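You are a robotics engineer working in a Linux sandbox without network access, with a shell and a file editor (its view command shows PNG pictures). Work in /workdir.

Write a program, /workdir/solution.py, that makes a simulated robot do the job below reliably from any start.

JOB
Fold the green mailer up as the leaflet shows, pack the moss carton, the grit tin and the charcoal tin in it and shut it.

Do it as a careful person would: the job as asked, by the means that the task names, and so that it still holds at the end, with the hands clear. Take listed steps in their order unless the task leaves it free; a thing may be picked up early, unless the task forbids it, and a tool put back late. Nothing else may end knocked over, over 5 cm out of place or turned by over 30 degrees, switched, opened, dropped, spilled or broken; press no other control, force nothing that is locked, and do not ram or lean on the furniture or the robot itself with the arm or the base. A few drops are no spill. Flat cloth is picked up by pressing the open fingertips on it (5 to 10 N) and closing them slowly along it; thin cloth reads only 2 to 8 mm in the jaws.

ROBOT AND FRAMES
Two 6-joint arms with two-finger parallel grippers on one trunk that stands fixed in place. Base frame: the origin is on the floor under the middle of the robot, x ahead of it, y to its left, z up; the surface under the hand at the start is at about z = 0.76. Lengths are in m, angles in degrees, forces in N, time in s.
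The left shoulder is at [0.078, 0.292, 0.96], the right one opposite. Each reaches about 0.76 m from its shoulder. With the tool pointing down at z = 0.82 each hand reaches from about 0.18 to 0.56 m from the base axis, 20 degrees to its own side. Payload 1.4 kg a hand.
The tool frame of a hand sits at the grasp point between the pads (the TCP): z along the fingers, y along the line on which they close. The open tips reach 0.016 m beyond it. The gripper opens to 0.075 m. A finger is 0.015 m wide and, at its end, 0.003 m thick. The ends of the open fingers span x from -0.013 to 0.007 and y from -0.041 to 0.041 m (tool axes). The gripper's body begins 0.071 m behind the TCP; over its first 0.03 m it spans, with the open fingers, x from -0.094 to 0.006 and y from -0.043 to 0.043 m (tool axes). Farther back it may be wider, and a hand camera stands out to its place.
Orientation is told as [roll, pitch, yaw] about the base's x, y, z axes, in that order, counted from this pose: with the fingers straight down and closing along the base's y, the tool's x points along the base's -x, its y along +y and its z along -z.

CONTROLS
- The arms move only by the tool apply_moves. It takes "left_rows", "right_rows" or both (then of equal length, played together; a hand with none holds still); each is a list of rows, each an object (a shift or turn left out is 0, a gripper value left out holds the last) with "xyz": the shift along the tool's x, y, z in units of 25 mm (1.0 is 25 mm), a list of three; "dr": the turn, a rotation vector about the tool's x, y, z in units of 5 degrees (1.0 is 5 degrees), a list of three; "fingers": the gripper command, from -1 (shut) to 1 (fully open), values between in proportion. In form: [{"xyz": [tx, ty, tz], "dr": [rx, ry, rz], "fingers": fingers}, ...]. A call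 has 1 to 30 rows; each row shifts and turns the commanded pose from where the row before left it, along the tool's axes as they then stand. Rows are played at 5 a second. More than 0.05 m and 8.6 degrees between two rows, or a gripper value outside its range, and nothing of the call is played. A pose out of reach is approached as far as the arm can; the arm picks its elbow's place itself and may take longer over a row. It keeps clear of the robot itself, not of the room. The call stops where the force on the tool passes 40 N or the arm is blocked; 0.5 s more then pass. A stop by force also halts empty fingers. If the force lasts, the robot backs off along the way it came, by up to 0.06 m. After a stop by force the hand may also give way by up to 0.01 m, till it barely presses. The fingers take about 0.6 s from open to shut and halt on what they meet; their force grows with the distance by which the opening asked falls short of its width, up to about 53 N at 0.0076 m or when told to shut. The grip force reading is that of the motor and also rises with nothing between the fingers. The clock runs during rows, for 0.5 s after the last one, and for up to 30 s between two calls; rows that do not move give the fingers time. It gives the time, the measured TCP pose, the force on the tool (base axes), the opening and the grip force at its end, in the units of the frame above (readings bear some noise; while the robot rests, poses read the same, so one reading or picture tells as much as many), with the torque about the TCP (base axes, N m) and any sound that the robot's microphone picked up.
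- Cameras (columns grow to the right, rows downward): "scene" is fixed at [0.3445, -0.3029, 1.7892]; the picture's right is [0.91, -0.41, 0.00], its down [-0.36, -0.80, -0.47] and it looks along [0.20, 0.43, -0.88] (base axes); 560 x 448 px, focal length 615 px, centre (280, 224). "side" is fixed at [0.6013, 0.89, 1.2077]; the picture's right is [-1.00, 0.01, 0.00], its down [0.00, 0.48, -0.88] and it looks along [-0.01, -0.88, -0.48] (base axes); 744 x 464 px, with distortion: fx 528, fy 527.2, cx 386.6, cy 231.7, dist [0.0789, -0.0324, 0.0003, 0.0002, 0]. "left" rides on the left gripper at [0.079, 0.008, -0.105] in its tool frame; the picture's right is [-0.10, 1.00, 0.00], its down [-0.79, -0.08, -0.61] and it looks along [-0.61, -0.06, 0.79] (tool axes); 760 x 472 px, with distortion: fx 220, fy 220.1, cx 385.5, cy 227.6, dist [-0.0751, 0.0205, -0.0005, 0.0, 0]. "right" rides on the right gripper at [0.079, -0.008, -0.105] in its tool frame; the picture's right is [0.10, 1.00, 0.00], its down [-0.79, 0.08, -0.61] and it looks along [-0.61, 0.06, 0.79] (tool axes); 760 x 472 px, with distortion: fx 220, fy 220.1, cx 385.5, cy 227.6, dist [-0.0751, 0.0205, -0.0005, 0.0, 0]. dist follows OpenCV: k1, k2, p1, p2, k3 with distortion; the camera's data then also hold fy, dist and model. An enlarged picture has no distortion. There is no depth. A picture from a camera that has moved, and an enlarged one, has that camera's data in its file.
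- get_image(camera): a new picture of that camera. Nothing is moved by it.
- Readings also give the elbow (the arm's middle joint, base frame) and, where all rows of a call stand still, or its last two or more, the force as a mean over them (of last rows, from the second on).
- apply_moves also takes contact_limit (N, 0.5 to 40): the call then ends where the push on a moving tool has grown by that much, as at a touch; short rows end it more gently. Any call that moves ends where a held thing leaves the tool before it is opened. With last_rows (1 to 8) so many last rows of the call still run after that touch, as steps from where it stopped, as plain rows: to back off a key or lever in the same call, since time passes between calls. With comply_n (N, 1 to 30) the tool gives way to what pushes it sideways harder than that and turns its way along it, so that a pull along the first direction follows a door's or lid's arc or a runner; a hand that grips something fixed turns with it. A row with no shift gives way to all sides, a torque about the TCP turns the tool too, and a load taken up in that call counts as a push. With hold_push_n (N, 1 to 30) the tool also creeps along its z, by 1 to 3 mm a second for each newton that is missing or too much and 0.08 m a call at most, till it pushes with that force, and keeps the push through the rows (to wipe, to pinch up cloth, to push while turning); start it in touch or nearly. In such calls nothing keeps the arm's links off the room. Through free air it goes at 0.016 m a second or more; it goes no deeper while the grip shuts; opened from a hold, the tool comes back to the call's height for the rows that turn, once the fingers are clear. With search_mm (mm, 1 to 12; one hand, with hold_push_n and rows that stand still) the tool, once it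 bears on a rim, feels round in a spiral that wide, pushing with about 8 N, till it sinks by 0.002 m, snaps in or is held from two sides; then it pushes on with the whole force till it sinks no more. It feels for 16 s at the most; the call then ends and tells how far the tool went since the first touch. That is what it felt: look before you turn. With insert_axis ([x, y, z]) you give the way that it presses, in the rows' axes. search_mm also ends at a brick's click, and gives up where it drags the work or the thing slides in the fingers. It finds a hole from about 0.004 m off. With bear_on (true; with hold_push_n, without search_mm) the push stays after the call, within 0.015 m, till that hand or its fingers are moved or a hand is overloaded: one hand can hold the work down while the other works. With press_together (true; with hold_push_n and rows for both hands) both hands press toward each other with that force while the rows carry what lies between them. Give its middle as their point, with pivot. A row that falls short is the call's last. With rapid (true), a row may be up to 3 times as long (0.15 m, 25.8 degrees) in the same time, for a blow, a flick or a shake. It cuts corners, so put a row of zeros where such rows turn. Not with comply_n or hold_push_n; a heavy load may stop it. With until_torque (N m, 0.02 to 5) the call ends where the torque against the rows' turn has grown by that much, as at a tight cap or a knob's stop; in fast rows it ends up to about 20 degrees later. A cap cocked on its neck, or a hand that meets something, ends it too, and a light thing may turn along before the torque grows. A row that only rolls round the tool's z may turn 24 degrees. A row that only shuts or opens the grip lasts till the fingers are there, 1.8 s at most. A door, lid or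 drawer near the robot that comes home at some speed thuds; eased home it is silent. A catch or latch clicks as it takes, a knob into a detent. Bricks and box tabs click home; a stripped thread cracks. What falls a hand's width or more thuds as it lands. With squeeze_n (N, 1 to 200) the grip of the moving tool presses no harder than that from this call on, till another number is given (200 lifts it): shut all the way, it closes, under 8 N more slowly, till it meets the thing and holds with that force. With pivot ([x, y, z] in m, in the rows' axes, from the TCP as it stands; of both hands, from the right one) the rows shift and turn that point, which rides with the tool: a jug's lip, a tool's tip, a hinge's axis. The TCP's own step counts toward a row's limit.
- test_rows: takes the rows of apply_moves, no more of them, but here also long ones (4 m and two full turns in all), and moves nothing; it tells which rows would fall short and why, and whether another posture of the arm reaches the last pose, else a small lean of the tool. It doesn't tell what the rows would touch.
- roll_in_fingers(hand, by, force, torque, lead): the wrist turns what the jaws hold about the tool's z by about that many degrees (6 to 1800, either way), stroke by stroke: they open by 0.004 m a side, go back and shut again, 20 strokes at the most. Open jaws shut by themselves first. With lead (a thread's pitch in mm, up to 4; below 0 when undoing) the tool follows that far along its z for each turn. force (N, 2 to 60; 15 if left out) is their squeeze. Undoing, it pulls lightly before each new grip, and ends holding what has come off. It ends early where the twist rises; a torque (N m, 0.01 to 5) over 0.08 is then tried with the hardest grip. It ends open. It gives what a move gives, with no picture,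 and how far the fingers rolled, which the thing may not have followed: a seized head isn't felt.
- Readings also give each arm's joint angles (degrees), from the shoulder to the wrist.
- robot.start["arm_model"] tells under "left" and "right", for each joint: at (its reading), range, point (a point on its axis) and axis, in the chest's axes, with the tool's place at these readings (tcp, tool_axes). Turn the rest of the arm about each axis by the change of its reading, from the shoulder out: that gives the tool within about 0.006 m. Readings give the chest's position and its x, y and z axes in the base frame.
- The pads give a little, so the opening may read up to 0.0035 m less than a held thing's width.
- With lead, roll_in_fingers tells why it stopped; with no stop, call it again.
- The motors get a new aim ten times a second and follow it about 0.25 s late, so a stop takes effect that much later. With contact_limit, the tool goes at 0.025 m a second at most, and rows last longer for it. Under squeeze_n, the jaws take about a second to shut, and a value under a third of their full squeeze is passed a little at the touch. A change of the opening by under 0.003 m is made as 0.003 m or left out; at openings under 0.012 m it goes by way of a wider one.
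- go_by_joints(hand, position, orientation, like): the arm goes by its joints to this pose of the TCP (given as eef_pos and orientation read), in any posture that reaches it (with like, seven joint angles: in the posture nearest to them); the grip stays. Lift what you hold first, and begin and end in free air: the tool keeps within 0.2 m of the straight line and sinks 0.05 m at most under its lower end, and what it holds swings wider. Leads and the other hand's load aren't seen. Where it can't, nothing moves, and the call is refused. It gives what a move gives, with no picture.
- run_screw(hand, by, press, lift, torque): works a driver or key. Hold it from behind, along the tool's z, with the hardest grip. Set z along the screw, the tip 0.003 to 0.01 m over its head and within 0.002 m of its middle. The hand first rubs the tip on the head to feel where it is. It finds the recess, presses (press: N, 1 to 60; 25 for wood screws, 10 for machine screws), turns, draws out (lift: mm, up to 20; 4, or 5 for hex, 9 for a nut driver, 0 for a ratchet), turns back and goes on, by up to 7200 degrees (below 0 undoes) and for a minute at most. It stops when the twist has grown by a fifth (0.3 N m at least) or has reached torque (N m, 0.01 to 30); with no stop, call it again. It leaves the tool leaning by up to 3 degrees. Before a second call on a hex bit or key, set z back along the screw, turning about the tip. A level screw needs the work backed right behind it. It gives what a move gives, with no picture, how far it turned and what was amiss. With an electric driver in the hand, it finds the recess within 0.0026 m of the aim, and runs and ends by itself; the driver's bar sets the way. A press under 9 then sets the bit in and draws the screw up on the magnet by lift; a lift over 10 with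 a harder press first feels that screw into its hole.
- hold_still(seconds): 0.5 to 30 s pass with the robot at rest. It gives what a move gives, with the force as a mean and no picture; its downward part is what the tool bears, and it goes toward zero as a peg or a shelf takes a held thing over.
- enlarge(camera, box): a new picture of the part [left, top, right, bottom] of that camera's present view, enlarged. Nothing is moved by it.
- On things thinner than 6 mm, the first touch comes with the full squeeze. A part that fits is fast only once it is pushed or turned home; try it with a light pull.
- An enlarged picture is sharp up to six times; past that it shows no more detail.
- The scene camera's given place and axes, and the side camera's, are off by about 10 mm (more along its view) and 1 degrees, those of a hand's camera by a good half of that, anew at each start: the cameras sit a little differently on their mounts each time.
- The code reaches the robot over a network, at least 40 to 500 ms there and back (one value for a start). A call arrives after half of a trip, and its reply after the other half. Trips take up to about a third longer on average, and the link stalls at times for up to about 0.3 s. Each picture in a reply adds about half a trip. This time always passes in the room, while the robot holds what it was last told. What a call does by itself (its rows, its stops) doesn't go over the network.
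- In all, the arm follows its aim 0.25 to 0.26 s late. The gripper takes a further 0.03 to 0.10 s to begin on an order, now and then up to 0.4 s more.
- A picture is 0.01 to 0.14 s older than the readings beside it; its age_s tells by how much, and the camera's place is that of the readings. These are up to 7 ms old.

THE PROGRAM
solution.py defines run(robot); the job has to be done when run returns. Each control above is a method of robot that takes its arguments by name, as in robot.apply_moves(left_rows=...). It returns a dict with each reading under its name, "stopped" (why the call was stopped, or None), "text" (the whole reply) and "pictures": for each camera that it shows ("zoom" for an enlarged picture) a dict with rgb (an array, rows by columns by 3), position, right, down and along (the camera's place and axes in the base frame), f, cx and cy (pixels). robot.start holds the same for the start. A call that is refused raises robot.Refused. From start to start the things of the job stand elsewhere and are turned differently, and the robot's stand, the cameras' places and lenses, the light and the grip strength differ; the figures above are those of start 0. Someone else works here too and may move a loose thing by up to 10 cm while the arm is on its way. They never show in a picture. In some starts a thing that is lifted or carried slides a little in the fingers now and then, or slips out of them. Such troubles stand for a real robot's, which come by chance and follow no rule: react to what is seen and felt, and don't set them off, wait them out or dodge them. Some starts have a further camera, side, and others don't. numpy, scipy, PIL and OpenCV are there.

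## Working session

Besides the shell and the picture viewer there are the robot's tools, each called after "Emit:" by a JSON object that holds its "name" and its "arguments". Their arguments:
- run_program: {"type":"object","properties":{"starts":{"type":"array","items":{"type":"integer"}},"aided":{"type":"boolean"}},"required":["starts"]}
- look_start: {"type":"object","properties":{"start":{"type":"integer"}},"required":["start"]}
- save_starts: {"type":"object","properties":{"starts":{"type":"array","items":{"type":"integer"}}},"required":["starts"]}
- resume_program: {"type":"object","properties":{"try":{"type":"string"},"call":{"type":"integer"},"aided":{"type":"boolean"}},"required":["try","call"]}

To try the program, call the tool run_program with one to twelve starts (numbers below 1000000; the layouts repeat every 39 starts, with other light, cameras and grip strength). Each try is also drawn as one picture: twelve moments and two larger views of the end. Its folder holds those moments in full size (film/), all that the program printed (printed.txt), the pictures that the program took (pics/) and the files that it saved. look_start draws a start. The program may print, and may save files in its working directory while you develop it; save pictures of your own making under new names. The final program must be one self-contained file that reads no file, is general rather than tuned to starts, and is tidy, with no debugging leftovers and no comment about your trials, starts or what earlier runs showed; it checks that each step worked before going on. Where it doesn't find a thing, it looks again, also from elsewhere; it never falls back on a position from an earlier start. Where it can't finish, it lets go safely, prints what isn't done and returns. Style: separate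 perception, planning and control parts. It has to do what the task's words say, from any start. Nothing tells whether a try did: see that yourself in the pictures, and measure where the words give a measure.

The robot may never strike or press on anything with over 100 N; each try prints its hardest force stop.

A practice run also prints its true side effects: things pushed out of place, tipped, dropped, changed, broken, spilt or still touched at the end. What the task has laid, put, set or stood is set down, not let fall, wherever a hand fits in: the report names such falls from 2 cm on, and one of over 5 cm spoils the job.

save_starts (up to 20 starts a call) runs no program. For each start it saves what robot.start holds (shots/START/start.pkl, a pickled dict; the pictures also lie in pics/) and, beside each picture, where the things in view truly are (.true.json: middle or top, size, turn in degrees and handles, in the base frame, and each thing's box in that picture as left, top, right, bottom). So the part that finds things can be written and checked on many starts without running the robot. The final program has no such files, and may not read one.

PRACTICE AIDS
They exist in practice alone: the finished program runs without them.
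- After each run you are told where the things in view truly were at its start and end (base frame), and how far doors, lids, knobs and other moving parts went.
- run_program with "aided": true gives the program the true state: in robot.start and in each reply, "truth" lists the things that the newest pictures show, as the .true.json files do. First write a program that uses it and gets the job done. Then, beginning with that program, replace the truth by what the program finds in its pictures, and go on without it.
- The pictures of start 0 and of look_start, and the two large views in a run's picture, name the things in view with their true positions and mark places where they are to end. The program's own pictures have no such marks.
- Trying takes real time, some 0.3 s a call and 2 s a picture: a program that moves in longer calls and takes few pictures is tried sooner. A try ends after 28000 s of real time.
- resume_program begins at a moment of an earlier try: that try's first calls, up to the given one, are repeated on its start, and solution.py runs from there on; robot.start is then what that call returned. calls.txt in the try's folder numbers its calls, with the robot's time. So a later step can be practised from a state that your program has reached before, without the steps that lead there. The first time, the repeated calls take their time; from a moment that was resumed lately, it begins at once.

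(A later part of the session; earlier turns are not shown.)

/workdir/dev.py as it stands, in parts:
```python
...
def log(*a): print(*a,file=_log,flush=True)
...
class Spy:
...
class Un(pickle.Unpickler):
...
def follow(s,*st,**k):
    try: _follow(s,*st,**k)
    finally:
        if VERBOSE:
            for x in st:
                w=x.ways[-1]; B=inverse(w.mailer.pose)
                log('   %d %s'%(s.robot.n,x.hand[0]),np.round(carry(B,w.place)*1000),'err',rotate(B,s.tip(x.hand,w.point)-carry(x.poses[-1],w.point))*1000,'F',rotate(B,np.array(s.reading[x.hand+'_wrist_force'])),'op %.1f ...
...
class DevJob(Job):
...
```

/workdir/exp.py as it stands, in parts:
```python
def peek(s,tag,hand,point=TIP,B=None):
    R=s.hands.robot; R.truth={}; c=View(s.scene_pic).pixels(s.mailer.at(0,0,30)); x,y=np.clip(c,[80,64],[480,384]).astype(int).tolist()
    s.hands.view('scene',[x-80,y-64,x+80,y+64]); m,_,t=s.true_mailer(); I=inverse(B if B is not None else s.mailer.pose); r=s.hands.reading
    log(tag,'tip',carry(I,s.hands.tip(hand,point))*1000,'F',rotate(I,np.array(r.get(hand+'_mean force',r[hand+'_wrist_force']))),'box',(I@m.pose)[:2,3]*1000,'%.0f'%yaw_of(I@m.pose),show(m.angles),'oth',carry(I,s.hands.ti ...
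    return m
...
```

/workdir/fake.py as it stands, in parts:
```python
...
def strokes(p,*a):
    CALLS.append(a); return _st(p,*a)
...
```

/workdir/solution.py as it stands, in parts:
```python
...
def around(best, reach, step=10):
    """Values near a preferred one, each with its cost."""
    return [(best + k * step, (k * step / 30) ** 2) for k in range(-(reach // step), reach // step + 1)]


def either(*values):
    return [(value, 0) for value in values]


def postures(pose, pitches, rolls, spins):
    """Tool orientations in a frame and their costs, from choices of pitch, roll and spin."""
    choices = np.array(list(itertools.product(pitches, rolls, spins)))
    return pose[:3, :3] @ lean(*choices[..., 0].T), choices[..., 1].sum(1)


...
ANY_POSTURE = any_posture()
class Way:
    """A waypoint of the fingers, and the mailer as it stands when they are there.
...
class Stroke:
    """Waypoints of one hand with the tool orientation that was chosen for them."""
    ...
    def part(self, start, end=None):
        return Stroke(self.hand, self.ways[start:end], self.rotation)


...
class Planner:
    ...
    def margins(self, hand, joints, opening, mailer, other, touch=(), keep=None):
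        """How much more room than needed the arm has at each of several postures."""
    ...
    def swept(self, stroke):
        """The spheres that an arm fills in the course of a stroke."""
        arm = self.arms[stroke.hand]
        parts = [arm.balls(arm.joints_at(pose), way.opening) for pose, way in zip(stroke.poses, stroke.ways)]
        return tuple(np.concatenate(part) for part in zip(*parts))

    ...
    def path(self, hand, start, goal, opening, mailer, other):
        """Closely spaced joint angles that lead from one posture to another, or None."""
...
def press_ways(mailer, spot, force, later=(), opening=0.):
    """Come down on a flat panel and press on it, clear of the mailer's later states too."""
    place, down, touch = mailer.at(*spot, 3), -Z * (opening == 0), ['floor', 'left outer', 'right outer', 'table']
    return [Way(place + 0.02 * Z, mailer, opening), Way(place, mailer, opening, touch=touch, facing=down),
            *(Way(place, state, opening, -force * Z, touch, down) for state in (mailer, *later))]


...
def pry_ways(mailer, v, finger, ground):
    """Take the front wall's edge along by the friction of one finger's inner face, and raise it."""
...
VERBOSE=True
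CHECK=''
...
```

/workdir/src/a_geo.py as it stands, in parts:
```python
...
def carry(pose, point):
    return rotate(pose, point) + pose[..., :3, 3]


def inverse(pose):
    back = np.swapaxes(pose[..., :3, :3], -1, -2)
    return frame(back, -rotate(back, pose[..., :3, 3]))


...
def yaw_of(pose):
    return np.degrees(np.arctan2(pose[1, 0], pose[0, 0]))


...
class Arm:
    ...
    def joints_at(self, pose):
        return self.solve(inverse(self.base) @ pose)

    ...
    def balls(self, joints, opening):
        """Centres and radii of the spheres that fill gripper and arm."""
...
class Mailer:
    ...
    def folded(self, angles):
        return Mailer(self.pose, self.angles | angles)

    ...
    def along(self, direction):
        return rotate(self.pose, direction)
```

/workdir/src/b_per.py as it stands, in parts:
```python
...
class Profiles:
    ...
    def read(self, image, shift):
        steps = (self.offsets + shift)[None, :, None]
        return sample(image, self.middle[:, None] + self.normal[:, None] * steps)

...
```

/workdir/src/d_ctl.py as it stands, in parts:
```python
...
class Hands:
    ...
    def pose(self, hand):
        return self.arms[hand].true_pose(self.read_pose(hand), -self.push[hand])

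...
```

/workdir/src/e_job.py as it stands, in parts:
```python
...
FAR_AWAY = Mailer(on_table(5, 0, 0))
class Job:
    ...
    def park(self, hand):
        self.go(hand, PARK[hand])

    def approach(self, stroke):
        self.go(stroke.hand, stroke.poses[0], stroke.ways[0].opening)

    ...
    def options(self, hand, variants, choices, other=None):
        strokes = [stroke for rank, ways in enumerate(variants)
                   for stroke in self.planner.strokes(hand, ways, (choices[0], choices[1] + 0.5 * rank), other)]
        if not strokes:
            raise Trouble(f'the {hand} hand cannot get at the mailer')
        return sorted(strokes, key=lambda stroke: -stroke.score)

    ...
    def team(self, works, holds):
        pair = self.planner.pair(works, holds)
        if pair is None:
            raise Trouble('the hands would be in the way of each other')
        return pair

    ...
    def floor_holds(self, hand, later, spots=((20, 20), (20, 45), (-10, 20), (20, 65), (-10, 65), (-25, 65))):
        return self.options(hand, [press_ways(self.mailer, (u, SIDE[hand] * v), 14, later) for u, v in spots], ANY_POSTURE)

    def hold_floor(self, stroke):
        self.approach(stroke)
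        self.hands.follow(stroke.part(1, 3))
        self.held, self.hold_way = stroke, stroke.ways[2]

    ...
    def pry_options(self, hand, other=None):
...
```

```bash
cd /workdir && cat dev.py exp.py fake.py mk pr; cat src/b_per.py
```

```text
# ---- dev hooks ----
import pickle,io,base64,zlib,traceback,time
np.set_printoptions(suppress=True,linewidth=220,precision=1)
_log=open('log.txt','a')
def log(*a): print(*a,file=_log,flush=True)
SHORT={'front wall':'front','back wall':'back','lid':'lid','tuck flap':'tuck'}
for _h in SIDE:
    for _a,_b in (('front ear',)*2,('back ear',)*2,('outer wall','outer'),('wall top','top'),('inner wall','inner'),('lid wing','wing')): SHORT[f'{_h} {_a}']=f'{_h} {_b}'
def ab(n): return ''.join(w[0] for w in n.split()) if ' ' in n else n[:2].upper()
def show(A): return ' '.join('%s=%.0f'%(ab(n),a) for n,a in A.items() if abs(a)>=1.5)
class Spy:
    def __init__(s,r,n=0): s.r=r; s.n=n; s.start=r.start; s.Refused=r.Refused; s.truth={}; s.t=0; s.pic=None; s.note(r.start)
    def note(s,x):
        for t in x.get('truth',[]): s.truth[t['name']]=t
        s.t=x.get('time_s',s.t)
        if x.get('pictures'): s.pic=list(x['pictures'].values())[0]
    def __getattr__(s,name):
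        def f(**k):
            x=getattr(s.r,name)(**k); s.n+=1; s.note(x)
            if name=='apply_moves':
                for l in x['text'].split('\n'):
                    if not l.startswith(('left_','right_','time_s','chest','left joints','right joints')): log('   TXT',s.n,l[:200])
            return x
        return f
class Pk(pickle.Pickler):
    def persistent_id(s,o):
        if isinstance(o,Spy): return '@robot'
        if isinstance(o,type) and globals().get(o.__name__) is o: return o.__name__
class Un(pickle.Unpickler):
    def persistent_load(s,p): return s.robot if p=='@robot' else globals()[p]
_follow=Hands.follow
def follow(s,*st,**k):
    try: _follow(s,*st,**k)
    finally:
        if VERBOSE:
            for x in st:
                w=x.ways[-1]; B=inverse(w.mailer.pose)
                log('   %d %s'%(s.robot.n,x.hand[0]),np.round(carry(B,w.place)*1000),'err',rotate(B,s.tip(x.hand,w.point)-carry(x.poses[-1],w.point))*1000,'F',rotate(B,np.array(s.reading[x.hand+'_wrist_force'])),'op %.1f'%(1000*s.width(x.hand)))
Hands.follow=follow
class DevJob(Job):
    def true_mailer(s):
        R=s.hands.robot; t=R.truth.get('green mailer')
        pose=s.gauge@on_table(*t['centre'][:2],t['yaw']+90) if t else s.mailer.pose
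        A={SHORT[n[13:]]:t['now'] for n,t in R.truth.items() if n[13:] in SHORT and 'now' in t}
        return Mailer(pose,s.mailer.angles|A),[ab(n) for n in s.mailer.angles if n not in A],t
    def survey(s):
        R=s.hands.robot; Job.survey(s); t=R.truth['green mailer']
        s.gauge=s.mailer.pose@inverse(on_table(*t['centre'][:2],t['yaw']+90))
        a,b=(np.array(R.truth[n]['centre'][:2]) for n in('grit tin','charcoal tin')); r=s.planner.room
        s.planner.room=Room(*find_table(s.hands.view('scene')),s.gauge@on_table(*(a+b)/2,np.degrees(np.arctan2(*(b-a)[::-1]))))
        log('misfit %.2f'%s.misfit,'gauge',difference(on_table(*t['centre'][:2],t['yaw']+90),s.mailer.pose)*[1e3,1e3,1e3,1,1,1],'table %.3f %.3f'%(s.planner.room.front,s.planner.room.left))
    def look(s,*a,**k):
        R=s.hands.robot; R.truth={}; V={}
        c=View(s.scene_pic).pixels(s.mailer.at(40,0,60)); x,y=np.clip(c,[110,88],[450,360]).astype(int).tolist()
        for n,box in (('scene',[x-110,y-88,x+110,y+88]),('left',None),('right',None)):
            v=s.hands.view(n,box); V[n]=(R.pic,v.pose,v.blockers)
        m,missing,t=s.true_mailer()
        pickle.dump(dict(call=R.n,views=V,truth=(m.pose,m.angles),expected=(s.mailer.pose,s.mailer.angles),missing=missing,raw=R.truth),open('looks.pkl','ab'))
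        log('%d %.0fs LOOK'%(R.n,R.t),np.round(m.pose[:2,3]*1000),'%.0f'%yaw_of(m.pose),'tilt',t and t['tilt'],show(m.angles),'?'+','.join(missing) if missing else '')
        s.mailer=m
def run(robot):
    spy=Spy(robot)
    if CHECK:
        u=Un(io.BytesIO(zlib.decompress(base64.b64decode(CHECK)))); u.robot=spy; job,done,spy.n=u.load(); steps=DevJob.STEPS[DevJob.STEPS.index(done)+1:]
    else: job=DevJob(spy); steps=DevJob.STEPS; job.scene_pic=robot.start['pictures']['scene']
    for name in steps:
        log('==',name,spy.n,'%.0fs'%spy.t)
        try: getattr(job,name)()
        except Exception as e:
            log('FAILED',repr(e),[f.name for f in traceback.extract_tb(e.__traceback__)][1:] if isinstance(e,Trouble) else traceback.format_exc()[-600:])
            job.look(); break
        job.hands.reading={k:v for k,v in job.hands.reading.items() if k not in('pictures','truth')}
        with open(f'ck_{name}_{spy.n}.pkl','wb') as f: Pk(f).dump((job,name,spy.n))
        if name==LAST: break

def peek(s,tag,hand,point=TIP,B=None):
    R=s.hands.robot; R.truth={}; c=View(s.scene_pic).pixels(s.mailer.at(0,0,30)); x,y=np.clip(c,[80,64],[480,384]).astype(int).tolist()
    s.hands.view('scene',[x-80,y-64,x+80,y+64]); m,_,t=s.true_mailer(); I=inverse(B if B is not None else s.mailer.pose); r=s.hands.reading
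    log(tag,'tip',carry(I,s.hands.tip(hand,point))*1000,'F',rotate(I,np.array(r.get(hand+'_mean force',r[hand+'_wrist_force']))),'box',(I@m.pose)[:2,3]*1000,'%.0f'%yaw_of(I@m.pose),show(m.angles),'oth',carry(I,s.hands.tip(OTHER[hand]))*1000)
    return m
def exp1(s):
    global VERBOSE; VERBOSE=False
    s.park('left'); m=s.mailer
    hold=s.choose('right',[press_ways(m,(35,15),18)],postures(m.pose,around(0,10),around(25,10),around(60,30,30))); s.hold_floor(hold)
    st=s.choose('left',[press_ways(m,(0,150),6)],postures(m.pose,either(0),either(0),either(-60))); s.approach(st); s.hands.follow(st,rest=3); peek(s,'press','left')
    w=st.ways[2]
    for f in (2,4,6,8):
        s.hands.follow(Stroke('left',[Way(w.place,m,0,w.push+f*m.along(Y),facing=-Z)],st.rotation),rest=3); peek(s,'pull%d'%f,'left')
    s.hands.follow(st.part(0,1))
    s.mailer=m=peek(s,'up','left')
    work=s.planner.strokes('left',pry_ways(m,30,-1,-8),postures(m.pose,either(22),either(-5,-10),either(-90)))[0]
    log('margin',s.planner.margins('left',s.arms['left'].joints_at(work.poses),.06,FAR_AWAY,s.hands.balls('right'))*1000)
    s.approach(work)
    for i,w in enumerate(work.ways):
        s.hands.follow(work.part(i,i+1),speed=.04,rest=2)
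        if i>0: peek(s,'%d %s'%(i,np.round(carry(inverse(m.pose),w.place)*1000)[::2]),'left',w.point)
    s.mailer=peek(s,'end','left'); s.park('left')
    w=hold.ways[2]
    for f in (4,8,12):
        s.hands.follow(Stroke('right',[Way(w.place,m,0,-14*Z+f*m.along(X),facing=-Z)],hold.rotation),rest=3); peek(s,'Rpull%d'%f,'right')
DevJob.exp1=exp1; DevJob.STEPS=['lay_out','exp1']
# offline kinematic stand-in: python3 fake.py START [first step]
import sys,pickle,time,traceback
exec(''.join(open(f'src/{f}.py').read() for f in ('a_geo','b_per','c_plan','d_ctl','e_job')))
from scipy.spatial.transform import Rotation as Rot
np.set_printoptions(suppress=True,linewidth=200,precision=1)
L=pickle.load(open('layouts.pkl','rb')); V='-v' in sys.argv
def angles_of(R,m):
    R=m.pose[:3,:3].T@R@Arm.DOWN; a=Rot.from_matrix(R).as_euler('YXZ',degrees=True); return np.round([-a[0],a[1],a[2]]).astype(int).tolist()
class FakeHands(Hands):
    t=0
    def put(s,h,T,op):
        e=Rot.from_matrix(T[:3,:3]@Arm.DOWN).as_euler('xyz',degrees=True); s.reading=dict(s.reading); s.reading.update({h+'_orientation':e,h+'_eef_pos':T[:3,3],h+'_opening':op})
    def play(s,steps,rest=2,**o):
        s.t+=.2*(max(map(len,steps.values()))+rest)+.8
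        for h,a in steps.items():
            for q,op in a:
                T=s.arms[h].forward(q); d=difference(s.aim[h],T); assert norm(d[:3])<.05 and norm(d[3:])<8.6,d
                s.aim[h]=T; s.opening[h]=op
            s.put(h,T,op)
    def follow(s,*st,**k):
        Hands.follow(s,*st,**k)
        for x in st: a=s.arms[x.hand]; q=a.joints_at(x.poses[-1]); s.put(x.hand,a.forward(q-a.SAG*sum(a.torques(q,-x.ways[-1].push))),x.ways[-1].opening)
class FakeJob(Job):
    def look(s,*a,**k): pass
    def survey(s):
        for h in SIDE: s.park(h)
        s.mailer=Mailer(s.lay['blank']); s.planner.room=Room(s.lay['front'],s.lay['left'],s.lay['tray'])
    def approach(s,st):
        if V: print('    ',st.hand[0],np.round(carry(inverse(s.mailer.pose),st.ways[1].place)*1000),angles_of(st.rotation,s.mailer),'m %.1f'%(st.margin*1000))
        s.worst=min(s.worst,st.margin); Job.approach(s,st)
def explain(p,hand,ways,choices,other=None):
    arm=p.arms[hand]; R=choices[0]; T={}
    for i,w in enumerate(ways):
        P=w.poses(R); q=arm.joints_at(P); T[i,'reach']=np.minimum(arm.leeway(arm.motor_aim(P,w.push,w.point)),arm.leeway(q))/1000-.005
        q=np.nan_to_num(q); c,r=arm.balls(q,w.opening); need=r+p.keep
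        for n,b in zip(['table','beam','bench','rtab','leaf','tray'],[p.room.table]+p.room.around+p.room.on_tray):
            T[i,n]=(b.gaps(c)-need)[:,FINGERS if 'table' in w.touch and n in('table','tray') else 0:].min(1)
        for n,f in w.mailer.frames.items():
            l=(c-f[:3,3])@f[:3,:3]; g=np.hypot(np.maximum(PANELS[n].outside(l),0),l[...,2])-CARD/2-need
            if n not in w.touch: T[i,n+'/f']=g[:,:FINGERS].min(1)
            T[i,n]=g[:,FINGERS:].min(1)
        if other is not None: T[i,'arm']=sphere_gaps(c,r,*other)-p.APART
    K=list(T); M=np.array([T[k] for k in K]); b=M.min(0).argmax()
    return 'best %s: '%angles_of(R[b],ways[0].mailer)+' '.join('%d:%s=%.0f'%(*K[i],M[i,b]*1000) for i in np.argsort(M[:,b])[:6])
_st=Planner.strokes; CALLS=[]
def strokes(p,*a):
    CALLS.append(a); return _st(p,*a)
Planner.strokes=strokes
class R: pass
for st in map(int,sys.argv[1].split(',')):
    r=R(); r.start=pickle.load(open(f'shots/{st}/start.pkl','rb')); j=FakeJob(r); j.hands.__class__=FakeHands; j.lay=L[st]; out=[]
    for name in j.STEPS:
        t=time.time(); j.worst=.099
        if V: print(name)
        try: getattr(j,name)()
        except Trouble as e:
            out.append(f'{name} FAILED {e} @{[f.lineno and f.name for f in traceback.extract_tb(sys.exc_info()[2])][1:]}')
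            if V or '-e' in sys.argv:
                for a in CALLS[-int(sys.argv[-1]) if sys.argv[-1].isdigit() else -2:]: print('  !',a[0],explain(j.planner,*a))
            break
        out.append('%s %.0f/%.0fs'%(name,j.worst*1000,time.time()-t))
    print(st,np.round(j.mailer.pose[:2,3]*1000),'%.0fs'%j.hands.t,' '.join(out),flush=True)
#!/usr/bin/env python3
# ./mk LAST [run-prefix done-step] [-q]   (dev build)   |   ./mk final
import sys,glob,base64,zlib,os
a=[x for x in sys.argv[1:] if x!='-q']; s=''.join(open(f).read() for f in sorted(glob.glob('src/*.py')))
if a[0]!='final':
    ck=''
    if len(a)>2:
        f=glob.glob(f'runs/{a[1]}*/ck_{a[2]}_[0-9]*.pkl')[0]; ck=base64.b64encode(zlib.compress(open(f,'rb').read())).decode(); print(f)
    s+=f'\nLAST={a[0]!r}\nVERBOSE={"-q" not in sys.argv}\nCHECK={ck!r}\n'+open('dev.py').read()+(open('exp.py').read() if os.path.exists('exp.py') else '')
compile(s,'solution.py','exec'); open('solution.py','w').write(s)
#!/bin/bash
d=$(ls -d runs/${1}* | tail -1); echo $d; cat $d/log.txt $d/printed.txt | grep -v "stops so far" | tr -s ' ' | cut -c1-260


# ======================================================================================
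# Perception
# ======================================================================================

def sample(image, pixels):
    """Bilinear samples at a two-dimensional array of pixels."""
    pixels = pixels.astype(np.float32)
    return cv2.remap(image, pixels[..., 0], pixels[..., 1], cv2.INTER_LINEAR,
                     borderMode=cv2.BORDER_REPLICATE)


class View:
    """A picture with its camera's pose, and the spheres of the arms that may hide things in it."""

    def __init__(self, picture):
        self.rgb = cv2.GaussianBlur(picture['rgb'].astype(np.float32), (0, 0), 0.7)
        self.focal = np.array([picture['f'], picture.get('fy', picture['f'])])
        self.centre = np.array([picture['cx'], picture['cy']]) - 0.5
        self.lens = np.asarray(picture.get('dist', np.zeros(5)), float)
        left, _, right = np.linalg.svd(np.stack([picture[k] for k in ('right', 'down', 'along')], 1))
        self.pose = frame(left @ right, picture['position'])
        self.blockers = np.zeros((0, 3)), np.zeros(0)
        red, green, blue = np.moveaxis(self.rgb, 2, 0)
        self.excess = green - red
        self.greenness = np.log((green + 8) / (red + 8))
        self.light = np.log(self.rgb.max(2) + 60)

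    def pixels(self, points, pose=None):
        pose = self.pose if pose is None else pose
        local = (points - pose[:3, 3]) @ pose[:3, :3]
        ray = np.clip(local[..., :2] / np.maximum(local[..., 2:], 1e-3), -4, 4)
        x, y, square = ray[..., :1], ray[..., 1:], (ray ** 2).sum(-1, keepdims=True)
        k1, k2, p1, p2, k3 = self.lens
        skew = np.concatenate([2 * p1 * x * y + p2 * (square + 2 * x * x),
                               2 * p2 * x * y + p1 * (square + 2 * y * y)], -1)
        bent = ray * (1 + square * (k1 + square * (k2 + square * k3))) + skew
        return bent * self.focal + self.centre

    def framed(self, pixels, border=4):
        size = np.array(self.rgb.shape[1::-1])
        return ((pixels > border) & (pixels < size - 1 - border)).all(-1)

    def sees(self, points, pose=None):
        """Which points lie in the picture with no arm in front of them."""
        pose = self.pose if pose is None else pose
        rays = points - pose[:3, 3]
        centres, radii = self.blockers[0] - pose[:3, 3], self.blockers[1]
        along = unit(rays) @ centres.T
        beside = np.sqrt(np.maximum((centres ** 2).sum(1) - along ** 2, 0))
        hidden = (beside < radii + 0.004) & (along > 0.045) & (along < norm(rays)[..., None])
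        return self.framed(self.pixels(points, pose)) & ~hidden.any(-1)

    def from_above(self, xs, ys, height=TABLE):
        """The picture laid on a level plane (rows along x), and where that is in the picture."""
        grid = np.stack([*np.meshgrid(xs, ys, indexing='ij'), np.full((len(xs), len(ys)), height)], -1)
        pixels = self.pixels(grid)
        return sample(self.rgb, pixels), self.framed(pixels, 1)


def seek_steps(strength, offsets, radius):
    """The offset and strength of the likeliest step on each of several profiles."""
    peaks = (strength >= np.roll(strength, 1, 1)) & (strength >= np.roll(strength, -1, 1))
    peaks[:, [0, -1]] = False
    score = peaks * strength * np.exp(-(offsets / radius) ** 2)
    rows, best = np.arange(len(score)), np.clip(score.argmax(1), 1, len(offsets) - 2)
    before, at, after = (strength[rows, best + k] for k in (-1, 0, 1))
    fine = np.clip((before - after) / (2 * (before - 2 * at + after) - 1e-9), -1, 1)
    return offsets[best] + fine * (offsets[1] - offsets[0]), np.where(score.max(1) > 0, at, 0)


class Profiles:
    """Lines across edges in a picture, running from the inside out."""

    def __init__(self, view, pose, points, tangents, outward, radius):
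        self.middle = view.pixels(points, pose)
        along = unit(view.pixels(points + 1e-3 * tangents, pose) - self.middle)
        out = view.pixels(points + 1e-3 * outward, pose) - self.middle
        normal = along[:, ::-1] * [-1, 1]
        self.normal = normal * np.where((normal * out).sum(1) < 0, -1, 1)[:, None]
        self.offsets = np.arange(-radius - 1, radius + 1.1, 0.5)
        self.radius = radius

    def read(self, image, shift):
        steps = (self.offsets + shift)[None, :, None]
        return sample(image, self.middle[:, None] + self.normal[:, None] * steps)

    def fall(self, image):
        return self.read(image, -1) - self.read(image, 1)

    def best(self, strength):
        """Pixels of the likeliest steps, and their strength."""
        offset, height = seek_steps(strength, self.offsets, self.radius)
        return self.middle + self.normal * offset[:, None], height


def align(match, spread, radii, start=None):
    """Fit parameters with Gaussian priors to edges that are sought ever closer to the model.

    match(x, radius) finds the edges and returns a function that gives the model's distances
    from them in pixels. Returns the parameters, their information matrix and the distances.
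    """
    spread = np.asarray(spread, float)
    x = np.zeros(len(spread)) if start is None else start
    for radius in radii:
        distances = match(x, radius)
        misses = distances(x)
        slopes = np.stack([distances(x + step) - misses for step in np.diag(spread * 1e-3)], 1) * 1e3
        scale, change = max(0.8, radius / 5), np.zeros(len(x))
        for _ in range(8):
            weights = 1 / (1 + ((misses + slopes @ change) / scale) ** 2) / (2 * scale) ** 2
            information = slopes.T @ (slopes * weights[:, None]) + np.eye(len(x))
            change = -np.linalg.solve(information, slopes.T @ (weights * misses) + x / spread)
        x = x + change * spread
    return x, information / np.outer(spread, spread), distances(x)


class Edges:
    """Points along the outlines of the mailer's panels, as they lie in the blank."""

    def __init__(self, spacing=0.006):
        rows = []
        for index, (name, panel) in enumerate(PANELS.items()):
            for start, end, normal in zip(panel.outline, np.roll(panel.outline, -1, 0), panel.normals):
                count = max(1, round(norm(end - start) / spacing))
                for share in (np.arange(count) + 0.5) / count:
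                    point = start + (end - start) * share
                    notch = name == 'front' and abs(point[1]) < 0.014 and point[0] < -0.1
                    tab = abs(point[1]) > 0.225 and 0.015 < abs(point[0]) < 0.044
                    joined = any(other.outside(point + 0.0006 * normal) < 0 for other in PANELS.values())
                    if not (notch or tab):
                        rows.append((index, joined, *point, *normal))
        for u, side, (v, way) in itertools.product((-36, -29.5, -23, 23, 29.5, 36), (1, -1),
                                                   ((84.3, 1), (88.9, -1))):
            rows.append((0, False, *mm(u, side * v, 0), 0, side * way, 0))
        rows = np.array(rows, float)
        self.panel, self.cut = rows[:, 0].astype(int), rows[:, 1] == 0
        self.points, self.normals = rows[:, 2:5], rows[:, 5:]

    def placed(self, mailer, eye):
        """Places, tangents and outward normals on the faces that are turned to the eye."""
        frames = np.array(list(mailer.frames.values()))[self.panel]
        points, faces = carry(frames, self.points), frames[:, :3, 2]
        normals = rotate(frames, self.normals)
        lift = np.sign(((eye - points) * faces).sum(1))[:, None] * faces * CARD / 2
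        return points + lift, np.cross(faces, normals), normals


EDGES = Edges()


def card_border(view, profiles):
    """Where green card gives way to something else."""
    inside, beyond = profiles.read(view.greenness, -2.5), profiles.read(view.greenness, 1)
    fits = (inside > 0.2) & (beyond < 0.25)
    if profiles.radius > 6:
        fits &= profiles.read(view.greenness, 5) < 0.15
    pixels, strength = profiles.best(profiles.fall(view.excess) * fits)
    return pixels, (strength > 8) & view.framed(pixels)


def camera_from_blank(view, blank, spread, radii=(36, 24, 14, 8, 5, 3, 3)):
    """The camera's pose that a picture of the flat blank gives, its information and the fit."""
    points, tangents, normals = (a[EDGES.cut] for a in EDGES.placed(blank, view.pose[:3, 3]))

    def match(x, radius):
        pose = view.pose @ motion(x)
        profiles = Profiles(view, pose, points, tangents, normals, radius)
        pixels, found = card_border(view, profiles)
        found &= view.sees(points, pose)
        return lambda y: ((view.pixels(points[found], view.pose @ motion(y)) - pixels[found])
                          * profiles.normal[found]).sum(1)

    x, information, misses = align(match, spread, radii)
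    pose = view.pose @ motion(x)
    return pose, information, (abs(misses) < 1.2).sum() / max(60, view.sees(points, pose).sum())


def green_from_above(view, xs, ys):
    """A map of the table: 1 where it is green, -1 where it is wood, 0 where that is not seen."""
    rgb, framed = view.from_above(xs, ys)
    greenness = np.log((rgb[..., 1] + 8) / (rgb[..., 0] + 8))
    green = (greenness > 0.22) & (rgb[..., 1] > rgb[..., 2])
    return (framed * (1.0 * green - (greenness < -0.15))).astype(np.float32)


def find_blank(views):
    """The flat blank's rough pose by its outline, and the share of it that is seen as green."""
    cell, half = 0.005, 62
    xs, ys = np.arange(-0.15, 1.0, cell), np.arange(-0.55, 0.8, cell)
    table = np.clip(sum(green_from_above(view, xs, ys) for view in views), -1, 1)
    best = (-np.inf, None)
    for yaw in range(-180, 180, 3):
        shape = np.zeros((2 * half + 1,) * 2, np.uint8)
        for panel in PANELS.values():
            corners = rotate(turn(Z, yaw), panel.outline)[:, 1::-1] / cell + half
            cv2.fillConvexPoly(shape, np.round(corners * 16).astype(np.int32), 1, shift=4)
        template = 2.0 * shape - cv2.dilate(shape, np.ones((7, 7), np.uint8))
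        scores = cv2.matchTemplate(table, template.astype(np.float32), cv2.TM_CCORR)
        i, j = np.unravel_index(scores.argmax(), scores.shape)
        best = max(best, (scores[i, j] / shape.sum(), (xs[i + half], ys[j + half], yaw)))
    return Mailer(on_table(*best[1])), best[0]


def finger_edges(opening):
    """Points, tangents and outward normals along the fingers' outline as the hand camera sees it."""
    corners = mm([8.8, 18.45, -45], [8.3, 6.4, -15.5], [7.8, 1.8, 12.1], [5.7, 0, 14.4],
                 [-6, 0, 14.4], [-29.2, 0, -17])
    rows = []
    for side in (1, -1):
        line = (corners + [0, opening / 2, 0]) * [1, side, 1]
        for i, (count, out) in enumerate(((12, side * Y), (10, side * Y), (2, Z + X), (4, -side * Y),
                                          (8, -side * Y))):
            rows += [(*(line[i] + (line[i + 1] - line[i]) * k / (count + 1)),
                      *unit(line[i + 1] - line[i]), *out) for k in range(1, count + 1)]
    return np.split(np.array(rows), 3, 1)


MOUNT_SPREAD = np.r_[[0.006] * 3, [0.7] * 3]


def mount_from_fingers(views, seat):
    """The hand camera's shift from its nominal seat, by the open fingers in its pictures."""
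    points, tangents, normals = finger_edges(WIDE)

    def match(x, radius):
        found = []
        for view in views:
            profiles = Profiles(view, seat @ motion(x), points, tangents, normals, radius)
            dark = profiles.read(view.light, -2) < np.log(60 + 85)
            pixels, strength = profiles.best(-profiles.fall(view.light) * dark)
            found.append((pixels, profiles.normal * (strength > 0.1)[:, None]))
        return lambda y: np.concatenate([
            ((views[0].pixels(points, seat @ motion(y)) - pixels) * normal).sum(1)
            for pixels, normal in found])

    x, information, _ = align(match, MOUNT_SPREAD, (20, 14, 9, 6, 4, 3, 2))
    return x, information / len(views)


def whitener(information, repeatability):
    return np.linalg.cholesky(np.linalg.inv(np.linalg.inv(information) + np.diag(repeatability) ** 2)).T


def calibrate(arms, sightings, mounts, seats, blank):
    """Set the arms' joint offsets, base and camera mount, and return the blank's pose.

    A sighting is (hand, tool pose as read, camera pose as seen against the blank, information).
    """
    spread = np.r_[[2.5] * 6, [0.007] * 3, [0.4] * 3, MOUNT_SPREAD]
    spread = np.r_[spread, spread, 0.05, 0.05, 10]
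    weights = [whitener(s[3], [0.0007] * 3 + [0.15] * 3) for s in sightings]
    mount_weights = {h: whitener(m[1], [0.0005] * 3 + [0.1] * 3) for h, m in mounts.items()}

    def adopt(x):
        for hand, part in zip(arms, x[:36].reshape(2, 18)):
            foot = frame(place=arms[hand].pivots[0])
            arms[hand].offsets = part[:6]
            arms[hand].base = foot @ motion(part[6:12]) @ inverse(foot)
            arms[hand].mount = seats[hand] @ motion(part[12:])
        return blank.pose @ frame(turn(Z, x[38]), [x[36], x[37], 0])

    def misses(scaled):
        x = scaled * spread
        shift = adopt(x) @ inverse(blank.pose)
        rows = [scaled]
        for hand, part in zip(arms, x[:36].reshape(2, 18)):
            rows.append(mount_weights[hand] @ (part[12:] - mounts[hand][0]))
            mine = [i for i, sighting in enumerate(sightings) if sighting[0] == hand]
            cameras = arms[hand].true_pose(np.array([sightings[i][1] for i in mine])) @ arms[hand].mount
            rows += [weights[i] @ difference(shift @ sightings[i][2], camera)
                     for i, camera in zip(mine, cameras)]
        return np.concatenate(rows)

    fit = least_squares(misses, np.zeros(len(spread)), loss='soft_l1', f_scale=2, max_nfev=25)
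    return Mailer(adopt(fit.x * spread)), np.sqrt(np.mean(fit.fun ** 2))


def chroma(rgb):
    logs = np.log(rgb + 8)
    return np.stack([logs[..., 1] - logs[..., 0], logs[..., 2] - logs[..., 1]], -1)


def find_table(view):
    """The x of the table's front edge and the y of its left edge."""
    cell = 0.004
    xs, ys = np.arange(0.08, 0.75, cell), np.arange(-0.65, 0.85, cell)
    rgb, framed = view.from_above(xs, ys)
    colour, light = chroma(rgb), np.log(rgb[..., 0] + 8)
    warm = framed & (colour[..., 0] < -0.15) & (xs[:, None] > 0.4) & (abs(ys - 0.1) < 0.35)
    wood = (norm(colour - np.median(colour[warm], 0)) < 0.12) & (light > np.median(light[warm]) - 0.9)

    def border(axis, way):
        """Where wood ends in a marked step, going one way along an axis."""
        inner, outer = (np.roll(light, k * way, axis) for k in (2, -2))
        ends = ~np.roll(wood, -2 * way, axis) | (abs(inner - outer) > 0.25)
        return np.roll(wood, 2 * way, axis) & np.roll(framed, -3 * way, axis) & ends

    def middle_of_peak(scores, places, low, high):
        scores = np.convolve(scores, np.ones(4), 'same')
        return places[np.argmax(scores * (places > low) * (places < high))]

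    front = middle_of_peak(border(0, -1)[:, abs(ys - 0.1) < 0.45].sum(1), xs, 0.1, 0.45)
    rows = xs > front + 0.02
    sides = border(1, 1)[rows].sum(0) + np.roll(border(1, -1)[rows].sum(0), round(TABLE_WIDTH / cell))
    return front, middle_of_peak(sides, ys, 0.35, 0.75)
```

```bash
cd /workdir && export OMP_NUM_THREADS=1 && cat > load.py <<'EOF'
# offline: from load import *; job=load('019_start9','lay_out')
import sys,pickle,glob,io,os
_src=''.join(open(f).read() for f in sorted(glob.glob('/workdir/src/*.py')))
LAST='';VERBOSE=False;CHECK=''
exec(_src+open('/workdir/dev.py').read().replace("open('log.txt','a')","sys.stdout"))
class _R:
    start={}; Refused=Exception
def load(run,step):
    f=glob.glob(f'/workdir/runs/{run}*/ck_{step}_[0-9]*.pkl')[0]; u=Un(open(f,'rb')); u.robot=Spy(_R()); return u.load()[0]
EOF
cat > /tmp/a.py <<'EOF'
import sys; sys.path.insert(0,'/workdir')
from load import *
s=load('019_start9','lay_out'); m=s.mailer
print(m.pose[:3,3],yaw_of(m.pose),s.planner.room.front,s.planner.room.left)
hold=s.options('right',[press_ways(m,(35,15),18)],postures(m.pose,around(0,10),around(25,10),around(60,30,30)))[0]
b=s.planner.swept(hold)
st=s.options('left',[press_ways(m,(0,v),6) for v in (150,190)],ANY_POSTURE,b)[0]; print(st.margin,st.rotation)
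work=s.planner.strokes('left',pry_ways(m,30,-1,-8),postures(m.pose,either(22),either(-5,-10),either(-90)))[0]
print(s.planner.margins('left',s.arms['left'].joints_at(work.poses),.06,FAR_AWAY,b)*1000)
EOF
python3 /tmp/a.py
```

```text
[0.4 0.1 0.7] -2.3490877000441373 0.32400000000000023 0.474000000000001
0.007061816953149102 [[-0.7 -0.5  0.5]
 [-0.5  0.9  0.2]
 [-0.5 -0.1 -0.9]]
[  8.1  10.7  -0.6  -0.6  -0.7   0.4   0.1  -8.1 -17.3 -27.2 -37.1 -53.  -65.9 -70.  -42.5]
```

```bash
cd /workdir && export OMP_NUM_THREADS=1 && python3 - <<'EOF'
s=open('exp.py').read()
i=s.index('def exp1')
s=s[:i]+'''def plan1(s):
    m=s.mailer
    work,hold=s.team(s.pry_options('left'),s.floor_holds('right',[m.folded({'front':110})],[(35,5),(35,25),(35,45)]))
    st=s.options('left',[press_ways(m,(0,v),6) for v in (150,190)],ANY_POSTURE,s.planner.swept(hold))[0]
    return work,hold,st
def exp1(s):
    global VERBOSE; VERBOSE=False
    s.park('left'); m=s.mailer
    work,hold,st=plan1(s); log('hold',carry(inverse(m.pose),hold.ways[1].place)*1000,hold.rotation[:,2]*10,'press',st.rotation[:,2]*10,'work',work.rotation[:,2]*10)
    s.hold_floor(hold)
    s.approach(st); s.hands.follow(st,rest=3); peek(s,'press','left')
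    w=st.ways[2]
    for f in (2,4,6,8,10):
        s.hands.follow(Stroke('left',[Way(w.place,m,0,w.push+f*m.along(Y),facing=-Z)],st.rotation),rest=3); peek(s,'pull%d'%f,'left')
    s.hands.follow(st.part(0,1))
    s.mailer=m=peek(s,'up','left')
    work=s.pry_options('left',s.hands.balls('right'))[0]
    s.approach(work)
    for i,w in enumerate(work.ways):
        s.hands.follow(work.part(i,i+1),speed=.04,rest=2)
        if i>0: peek(s,'%d %s'%(i,np.round(carry(inverse(m.pose),w.place)*1000)[::2]),'left',w.point)
    s.mailer=peek(s,'end','left'); s.park('left')
    w=hold.ways[2]
    for f in (3,6,9,12):
        s.hands.follow(Stroke('right',[Way(w.place,m,0,-14*Z+f*m.along(X),facing=-Z)],hold.rotation),rest=3); peek(s,'Rpull%d'%f,'right')
DevJob.exp1=exp1; DevJob.STEPS=['lay_out','exp1']
'''
open('exp.py','w').write(s)
EOF
cat > /tmp/a.py <<'EOF'
import sys; sys.path.insert(0,'/workdir')
from load import *
exec(open('/workdir/exp.py').read())
s=load('019_start9','lay_out'); w,h,st=plan1(s); print(w.margin,h.margin,st.margin)
print(s.pry_options('left',s.planner.swept(h))[0].margin)
EOF
python3 /tmp/a.py && ./mk exp1 019_start9 lay_out
```

```text
0.01013818733748633 0.01205853398444301 0.007726741406243664
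0.01013818733748633
runs/019_start9/ck_lay_out_51.pkl
```

Emit:
{"name": "resume_program", "arguments": {"try": "019_start9", "call": 51, "aided": true}}

```text
start 9: the program ran to its end; ended at 150 s after 58 calls; force stops 0; side effects: refill is still touched; picture: runs/021_start9/film.png
truly, at the start (base frame, m): green mailer middle [0.448, 0.122, 0.721], turned -91.0 degrees; moss carton middle [0.462, -0.236, 0.736], turned 67.0 degrees; green mailer inside top [0.452, 0.122, 0.723], turned -91.0 degrees; grit tin middle [0.385, -0.208, 0.735], turned 75.0 degrees; charcoal tin middle [0.539, -0.264, 0.736], turned 74.0 degrees; green mailer right front ear middle [0.358, 0.009, 0.721], turned to -0.0 degrees (shut 90.0, open 0.0); green mailer front wall middle [0.359, 0.124, 0.721], turned to 0.0 degrees (shut 90.0, open 0.0); green mailer right outer wall middle [0.445, -0.004, 0.721], turned to -0.0 degrees (shut 90.0, open 0.0); green mailer right wall top middle [0.445, -0.039, 0.721], turned to 0.0 degrees (shut 90.0, open 0.0); green mailer right inner wall middle [0.444, -0.075, 0.721], turned to 0.0 degrees (shut 90.0, open 0.0); green mailer left front ear middle [0.363, 0.239, 0.721], turned to -0.0 degrees (shut 90.0, open 0.0); green mailer right back ear middle [0.533, 0.005, 0.721], turned to 0.0 degrees (shut 90.0, open 0.0); green mailer back wall middle [0.537, 0.12, 0.721], turned to -0.0 degrees (shut 90.0, open 0.0); green mailer left outer wall middle [0.451, 0.248, 0.721], turned to -0.0 degrees (shut 90.0, open 0.0); green mailer left wall top middle [0.452, 0.284, 0.721], turned to 0.0 degrees (shut 90.0, open 0.0); goods tray middle [0.462, -0.236, 0.725], turned 70.0 degrees
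truly, at the end (base frame, m): green mailer middle [0.469, 0.12, 0.721], turned -97.0 degrees; moss carton middle [0.462, -0.236, 0.736], turned 67.0 degrees; green mailer inside top [0.473, 0.119, 0.723], turned -97.0 degrees; grit tin middle [0.385, -0.208, 0.735], turned 75.0 degrees; charcoal tin middle [0.539, -0.264, 0.736], turned 74.0 degrees; green mailer back wall middle [0.558, 0.108, 0.721], turned to 0.0 degrees (shut 90.0, open 0.0); green mailer right back ear middle [0.542, -0.006, 0.722], turned to 0.0 degrees (shut 90.0, open 0.0); green mailer right outer wall middle [0.453, -0.005, 0.722], turned to 0.2 degrees (shut 90.0, open 0.0); green mailer front wall middle [0.382, 0.131, 0.727], turned to 10.0 degrees (shut 90.0, open 0.0); green mailer lid middle [0.644, 0.097, 0.722], turned to 0.0 degrees (shut 90.0, open 0.0); green mailer left back ear middle [0.571, 0.223, 0.722], turned to 0.2 degrees (shut 90.0, open 0.0); green mailer right wall top middle [0.449, -0.041, 0.722], turned to 0.0 degrees (shut 90.0, open 0.0); green mailer left outer wall middle [0.485, 0.245, 0.722], turned to 0.0 degrees (shut 90.0, open 0.0); green mailer right front ear middle [0.368, 0.016, 0.727], turned to 0.0 degrees (shut 90.0, open 0.0); green mailer right lid wing middle [0.631, -0.008, 0.722], turned to 0.0 degrees (shut 90.0, open 0.0); green mailer right inner wall middle [0.444, -0.076, 0.722], turned to -0.0 degrees (shut 90.0, open 0.0)
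truly, parts that move: green mailer right front ear turns from 90 (shut) to 0 (open) degrees: -0 at the start, -0 to -0 on the way, 0 at the end; green mailer front wall turns from 90 (shut) to 0 (open) degrees: 0 at the start, 0 to 26.8 on the way, 10 at the end; green mailer right outer wall turns from 90 (shut) to 0 (open) degrees: -0 at the start, -0 to 0.9 on the way, 0.2 at the end; green mailer right wall top turns from 90 (shut) to 0 (open) degrees: 0 at the start, 0 to 0 on the way, 0 at the end; green mailer right inner wall turns from 90 (shut) to 0 (open) degrees: 0 at the start, 0 to 0 on the way, -0 at the end; green mailer left front ear turns from 90 (shut) to 0 (open) degrees: -0 at the start, -0 to -0 on the way, 0 at the end; green mailer right back ear turns from 90 (shut) to 0 (open) degrees: 0 at the start, 0 to 0 on the way, 0 at the end; green mailer back wall turns from 90 (shut) to 0 (open) degrees: -0 at the start, -0 to 6.7 on the way, 0 at the end
```

```bash
cd /workdir && ./pr
```

```text
runs/021_start9
== exp1 51 82s
hold [35. -5. 3.] [ 0.9 4.9 -8.7] press [ 2.5 4.3 -8.7] work [ 3.6 -1.9 -9.1]
press tip [ -2. 148.8 6. ] F [-1.6 1.2 5.6] box [0. 0.] 0 oth [36. -7.9 6.1]
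pull2 tip [ -1.7 150.7 6.2] F [ 0.6 -1.5 5.6] box [0. 0.] 0 oth [36. -7.9 6. ]
pull4 tip [ -1.6 150.6 6.3] F [-1.4 -3.3 6.5] box [0. 0.] 0 oth [36. -7.8 6. ]
pull6 tip [ -7.3 165.9 6.7] F [ 0.7 -2. 2.8] box [0. 0.] 0 oth [35.9 -7.5 6. ]
pull8 tip [ -9.2 170.3 6.6] F [ 0.2 -3.7 3.1] box [0. 0.] 0 oth [36. -7.7 6. ]
pull10 tip [-24. 193.7 6.4] F [-0.8 -0.2 2.2] box [0. 0.] 0 oth [36. -7.7 6.1]
up tip [ -3.4 152.2 20.2] F [-0.1 0.4 -1.6] box [0. 0.] 0 oth [36. -7.7 6.1]
1 [-130. -8.] tip [-131.3 46.2 -6.4] F [-0.8 -0.4 1.6] box [0. 0.] 0 oth [36. -7.7 6. ]
2 [-118. -8.] tip [-117.6 44.1 -5.5] F [-2.8 -0.3 1. ] box [0. 0.] 0 oth [36. -7.7 5.9]
3 [-118. -8.] tip [-118. 44.5 -6.5] F [-4.2 -0. -0.7] box [0. 0.] 0 oth [36. -7.7 5.9]
4 [-118. -6.] tip [-118.1 44.5 -3.9] F [-4.4 0.6 -3.6] box [0. 0.] 0 FR=2 oth [36. -7.7 5.9]
5 [-117. 1.] tip [-117.7 44.4 1.4] F [-3.8 0.2 -3.8] box [0. 0.] 0 FR=7 oth [36. -7.7 5.9]
6 [-115. 12.] tip [-115.5 45.9 10.2] F [-3.5 0.1 -4.8] box [1. 0.] -1 FR=13 oth [36.8 -7.4 6.1]
7 [-109. 24.] tip [-113.2 47. 20.9] F [-3.4 -0.9 -4.8] box [1. 1.] -1 FR=14 BA=4 oth [37.2 -7.3 7.5]
8 [-101. 35.] tip [-110.2 49.3 27.6] F [-3.8 -0.8 -5.7] box [3. 2.1] -2 FR=15 BA=5 oth [38.5 -6.5 8.4]
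9 [-91. 44.] tip [-106.6 51.6 33.9] F [-4.6 -0.6 -4.5] box [4. 2.1] -2 FR=18 BA=6 oth [39.2 -6.1 8.8]
10 [-81. 50.] tip [-104.6 51.3 37.6] F [-5.2 0.2 -3.6] box [4. 2.1] -2 FR=21 BA=7 oth [39.3 -6.1 8.9]
11 [-63. 49.] tip [-101.5 54.5 33.9] F [-7.4 1.2 -0.3] box [5.9 3.1] -4 FR=21 BA=5 oth [41.5 -5.9 8.6]
12 [-44. 46.] tip [-90.7 58.1 27.3] F [-8.7 2.4 -0.5] box [14.9 3.3] -6 FR=26 oth [48.2 -7.9 6.7]
13 [-36. 45.] tip [-86.8 60.1 24.1] F [-8.7 1.7 1. ] box [17. 2.3] -7 FR=27 oth [50.5 -8.7 6.1]
14 [-75. 52.] tip [-76.3 49.2 50. ] F [ 2.4 0. -1. ] box [17. 2.3] -7 FR=10 oth [50.3 -8.8 6.1]
end tip [-48.4 49. 61. ] F [ 2.4 0. -1. ] box [17. 2.3] -7 FR=10 oth [50.3 -8.8 6.1]
Rpull3 tip [37. -8.4 6. ] F [-0. 0.1 13.8] box [0. 0.] -0 FR=10 oth [-178.2 227.1 280.3]
Rpull6 tip [37.2 -8.9 5.6] F [-2.2 0.5 13.9] box [0. 0.] -0 FR=10 oth [-178.1 227.1 280.3]
Rpull9 tip [50.6 -8.7 5.6] F [-5.4 -1.7 12.4] box [13. 0.8] -0 FR=10 oth [-178.1 227.1 280.4]
Rpull12 tip [ 81.1 -10.7 6. ] F [-2.5 0.7 9.3] box [39.3 0.5] 1 FR=10 oth [-178.1 227.1 280.4]
```

```bash
cd /workdir && ./pr 019_start22 | tail -14; ls runs/019_start22 | head -20; tail -5 runs/019_start22/calls.txt | cut -c1-400; ./pr 016 | tail -40 | cut -c1-200
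```

```text
misfit 0.58 gauge [6.2 6.8 0. 0. 0. 0.4] table 0.228 0.446
== lay_out 31 61s
 33 l [ 0. 0. 23.] err [-1.8 0.5 -3.6] F [ 0.6 -0.7 -1. ] op 0.0
36 71s LOOK [402. 76.] -4 tilt 0 ?TU,li,lw,ri,rw
 38 l [ 0. -0. 23.] err [-3. 0.4 -5.3] F [ 0.3 -0.4 -2.1] op 0.0
41 76s LOOK [408. 76.] -4 tilt 0 ?TU,li,lw,ri,rw
 43 l [ 0. -0. 23.] err [-3.8 0.7 -5.9] F [-0.6 -0.2 -1.8] op 0.0
46 82s LOOK [410. 77.] -4 tilt 0 ?TU,li,lw,ri,rw
== raise_front 46 82s
 49 r [35. -5. 3.] err [ 2. -2.3 1.8] F [ 2. -0.5 15.5] op 0.0
 TXT 51 stopped in row 4 (left hand): the force on the tool passed its limit at 40 N (the readings are from after the stop); the commanded pose is now the measured one
 51 l [-78. 45. 61.] err [-65.5 3.7 -58.4] F [ 0. -0.4 0.3] op 59.7
FAILED Bump('stopped in row 4 (left hand): the force on the tool passed its limit at 40 N (the readings are from after the stop); the commanded pose is now the measured one') ['raise_front', 'run_stroke', 'follow', 'follow', 'play']
54 98s LOOK [410. 77.] -4 tilt 0 ?TU,li,lw,ri,rw
calls.txt
ck_lay_out_46.pkl
ck_survey_31.pkl
film
film.png
log.txt
looks.pkl
pics
printed.txt
solution.py
50 96.9 s apply_moves
51 98.3 s apply_moves
52 98.4 s enlarge
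53 98.6 s get_image
54 98.8 s get_image
 3.8 r tip [ 0.1 18.5 61.7] err [ 0.1 -1.5 1.7] 0.5 deg F [-4.9 -4.1 0.2] op 0.0
 5.9 r tip [ 3.7 21.6 11.2] err [ 3.7 1.6 11.2] 0.9 deg F [-0.9 -0.7 1.8] op 0.0
 9.3 r tip [ 0.6 19.6 5.4] err [51.5 63.1 87.3] 16.4 deg F [-1.3 -2.4 16.7] op 0.0
 11.7 l tip [ 2. 223.3 19.4] err [2. 1.8 3.8] 0.4 deg F [-0.3 0.2 1.2] op 0.03
touch 13.6 l tip [ 1.1 223.1 7.2] err [1.1 1.6 8.6] 0.4 deg F [-0.1 0.1 4. ] op 0.03
 ANG [0.449, 0.123, 0.721] -91.0 0 
 pt [ 1.1 238.6 1.7]
x0 15.4 l tip [ 0.3 218.3 7.2] err [1.8 7.2 2.4] 0.8 deg F [3.2 3.1 0.7] op 0.0301
 ANG [0.449, 0.123, 0.721] -91.0 0 
 pt [ 1.3 234.9 1.8]
x2 17.1 l tip [ -1.6 209.5 7.1] err [1.9 9.4 0.4] 1.8 deg F [1.7 2.7 0.8] op 0.0301
 ANG [0.449, 0.123, 0.721] -91.0 0 
 pt [ -0.6 225.9 1.4]
x4 18.9 l tip [ -1.7 208.8 7.8] err [ 3.9 19.5 -1. ] 3.8 deg F [-1.4 3. 0.8] op 0.0302
 ANG [0.449, 0.123, 0.721] -91.0 0 
 pt [ -0.7 225.3 2. ]
a0 20.6 l tip [ -1.6 208.5 8.8] err [ 2.4 22.7 -8. ] 4.3 deg F [ 1. 4.2 -1.4] op 0.0302
 ANG [0.449, 0.123, 0.721] -91.0 0 
 pt [ -0.6 225. 3. ]
a2 22.2 l tip [ -1.9 208.5 12.7] err [ 2.3 23. -8.5] 4.3 deg F [ 0.6 4.5 -1.2] op 0.0302
 ANG [0.449, 0.123, 0.721] -91.0 0 low=1
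 pt [ -0.9 225. 6.9]
a5 23.9 l tip [ -1.3 207.9 20.1] err [ 3. 23.2 -7.6] 4.4 deg F [ 1.5 4.3 -0.9] op 0.0302
 ANG [0.449, 0.123, 0.721] -91.0 0 liw=2 lwt=2 low=3
 pt [ -0.4 224.4 14.3]
a10 25.9 l tip [ -1.7 205.8 30.9] err [ 2.8 23. -7.7] 4.5 deg F [ 1.3 5.1 -1.3] op 0.0302
 ANG [0.449, 0.123, 0.721] -91.0 0 liw=5 lwt=5 low=4
 pt [ -0.7 222.3 25.1]
a20 28.6 l tip [ -1.7 198.8 52.2] err [ 2.9 22.3 -7.2] 4.4 deg F [-0.1 3.6 -0.8] op 0.0302
 ANG [0.449, 0.123, 0.721] -91.0 0 liw=11 lwt=11 low=8
 pt [ -0.8 215.3 46.4]
a30 31.4 l tip [ -1.9 188.1 71.9] err [ 2.6 20.8 -6.8] 4.2 deg F [-0.1 3.8 -0.7] op 0.0302
 ANG [0.449, 0.123, 0.721] -91.0 0 liw=14 lwt=16 low=14
 pt [ -1. 204.6 66.1]
a45 34.8 l tip [ -5.9 150.8 98. ] err [-1.9 2.4 -5.3] 0.6 deg F [ 2.6 0.6 -0.9] op 0.03
 ANG [0.449, 0.123, 0.721] -91.0 0 lwt=4 liw=-1
 pt [ -5. 166.9 91.3]
 36.5 l tip [ -1.4 217.3 118.3] err [-0.4 -1.4 2.6] 0.3 deg F [-4.1 -1.4 0.3] op 0.03
 ANG [0.449, 0.123, 0.721] -91.0 0 liw=-1 lwt=4
 pt [ -0.5 233.9 112.6]
```

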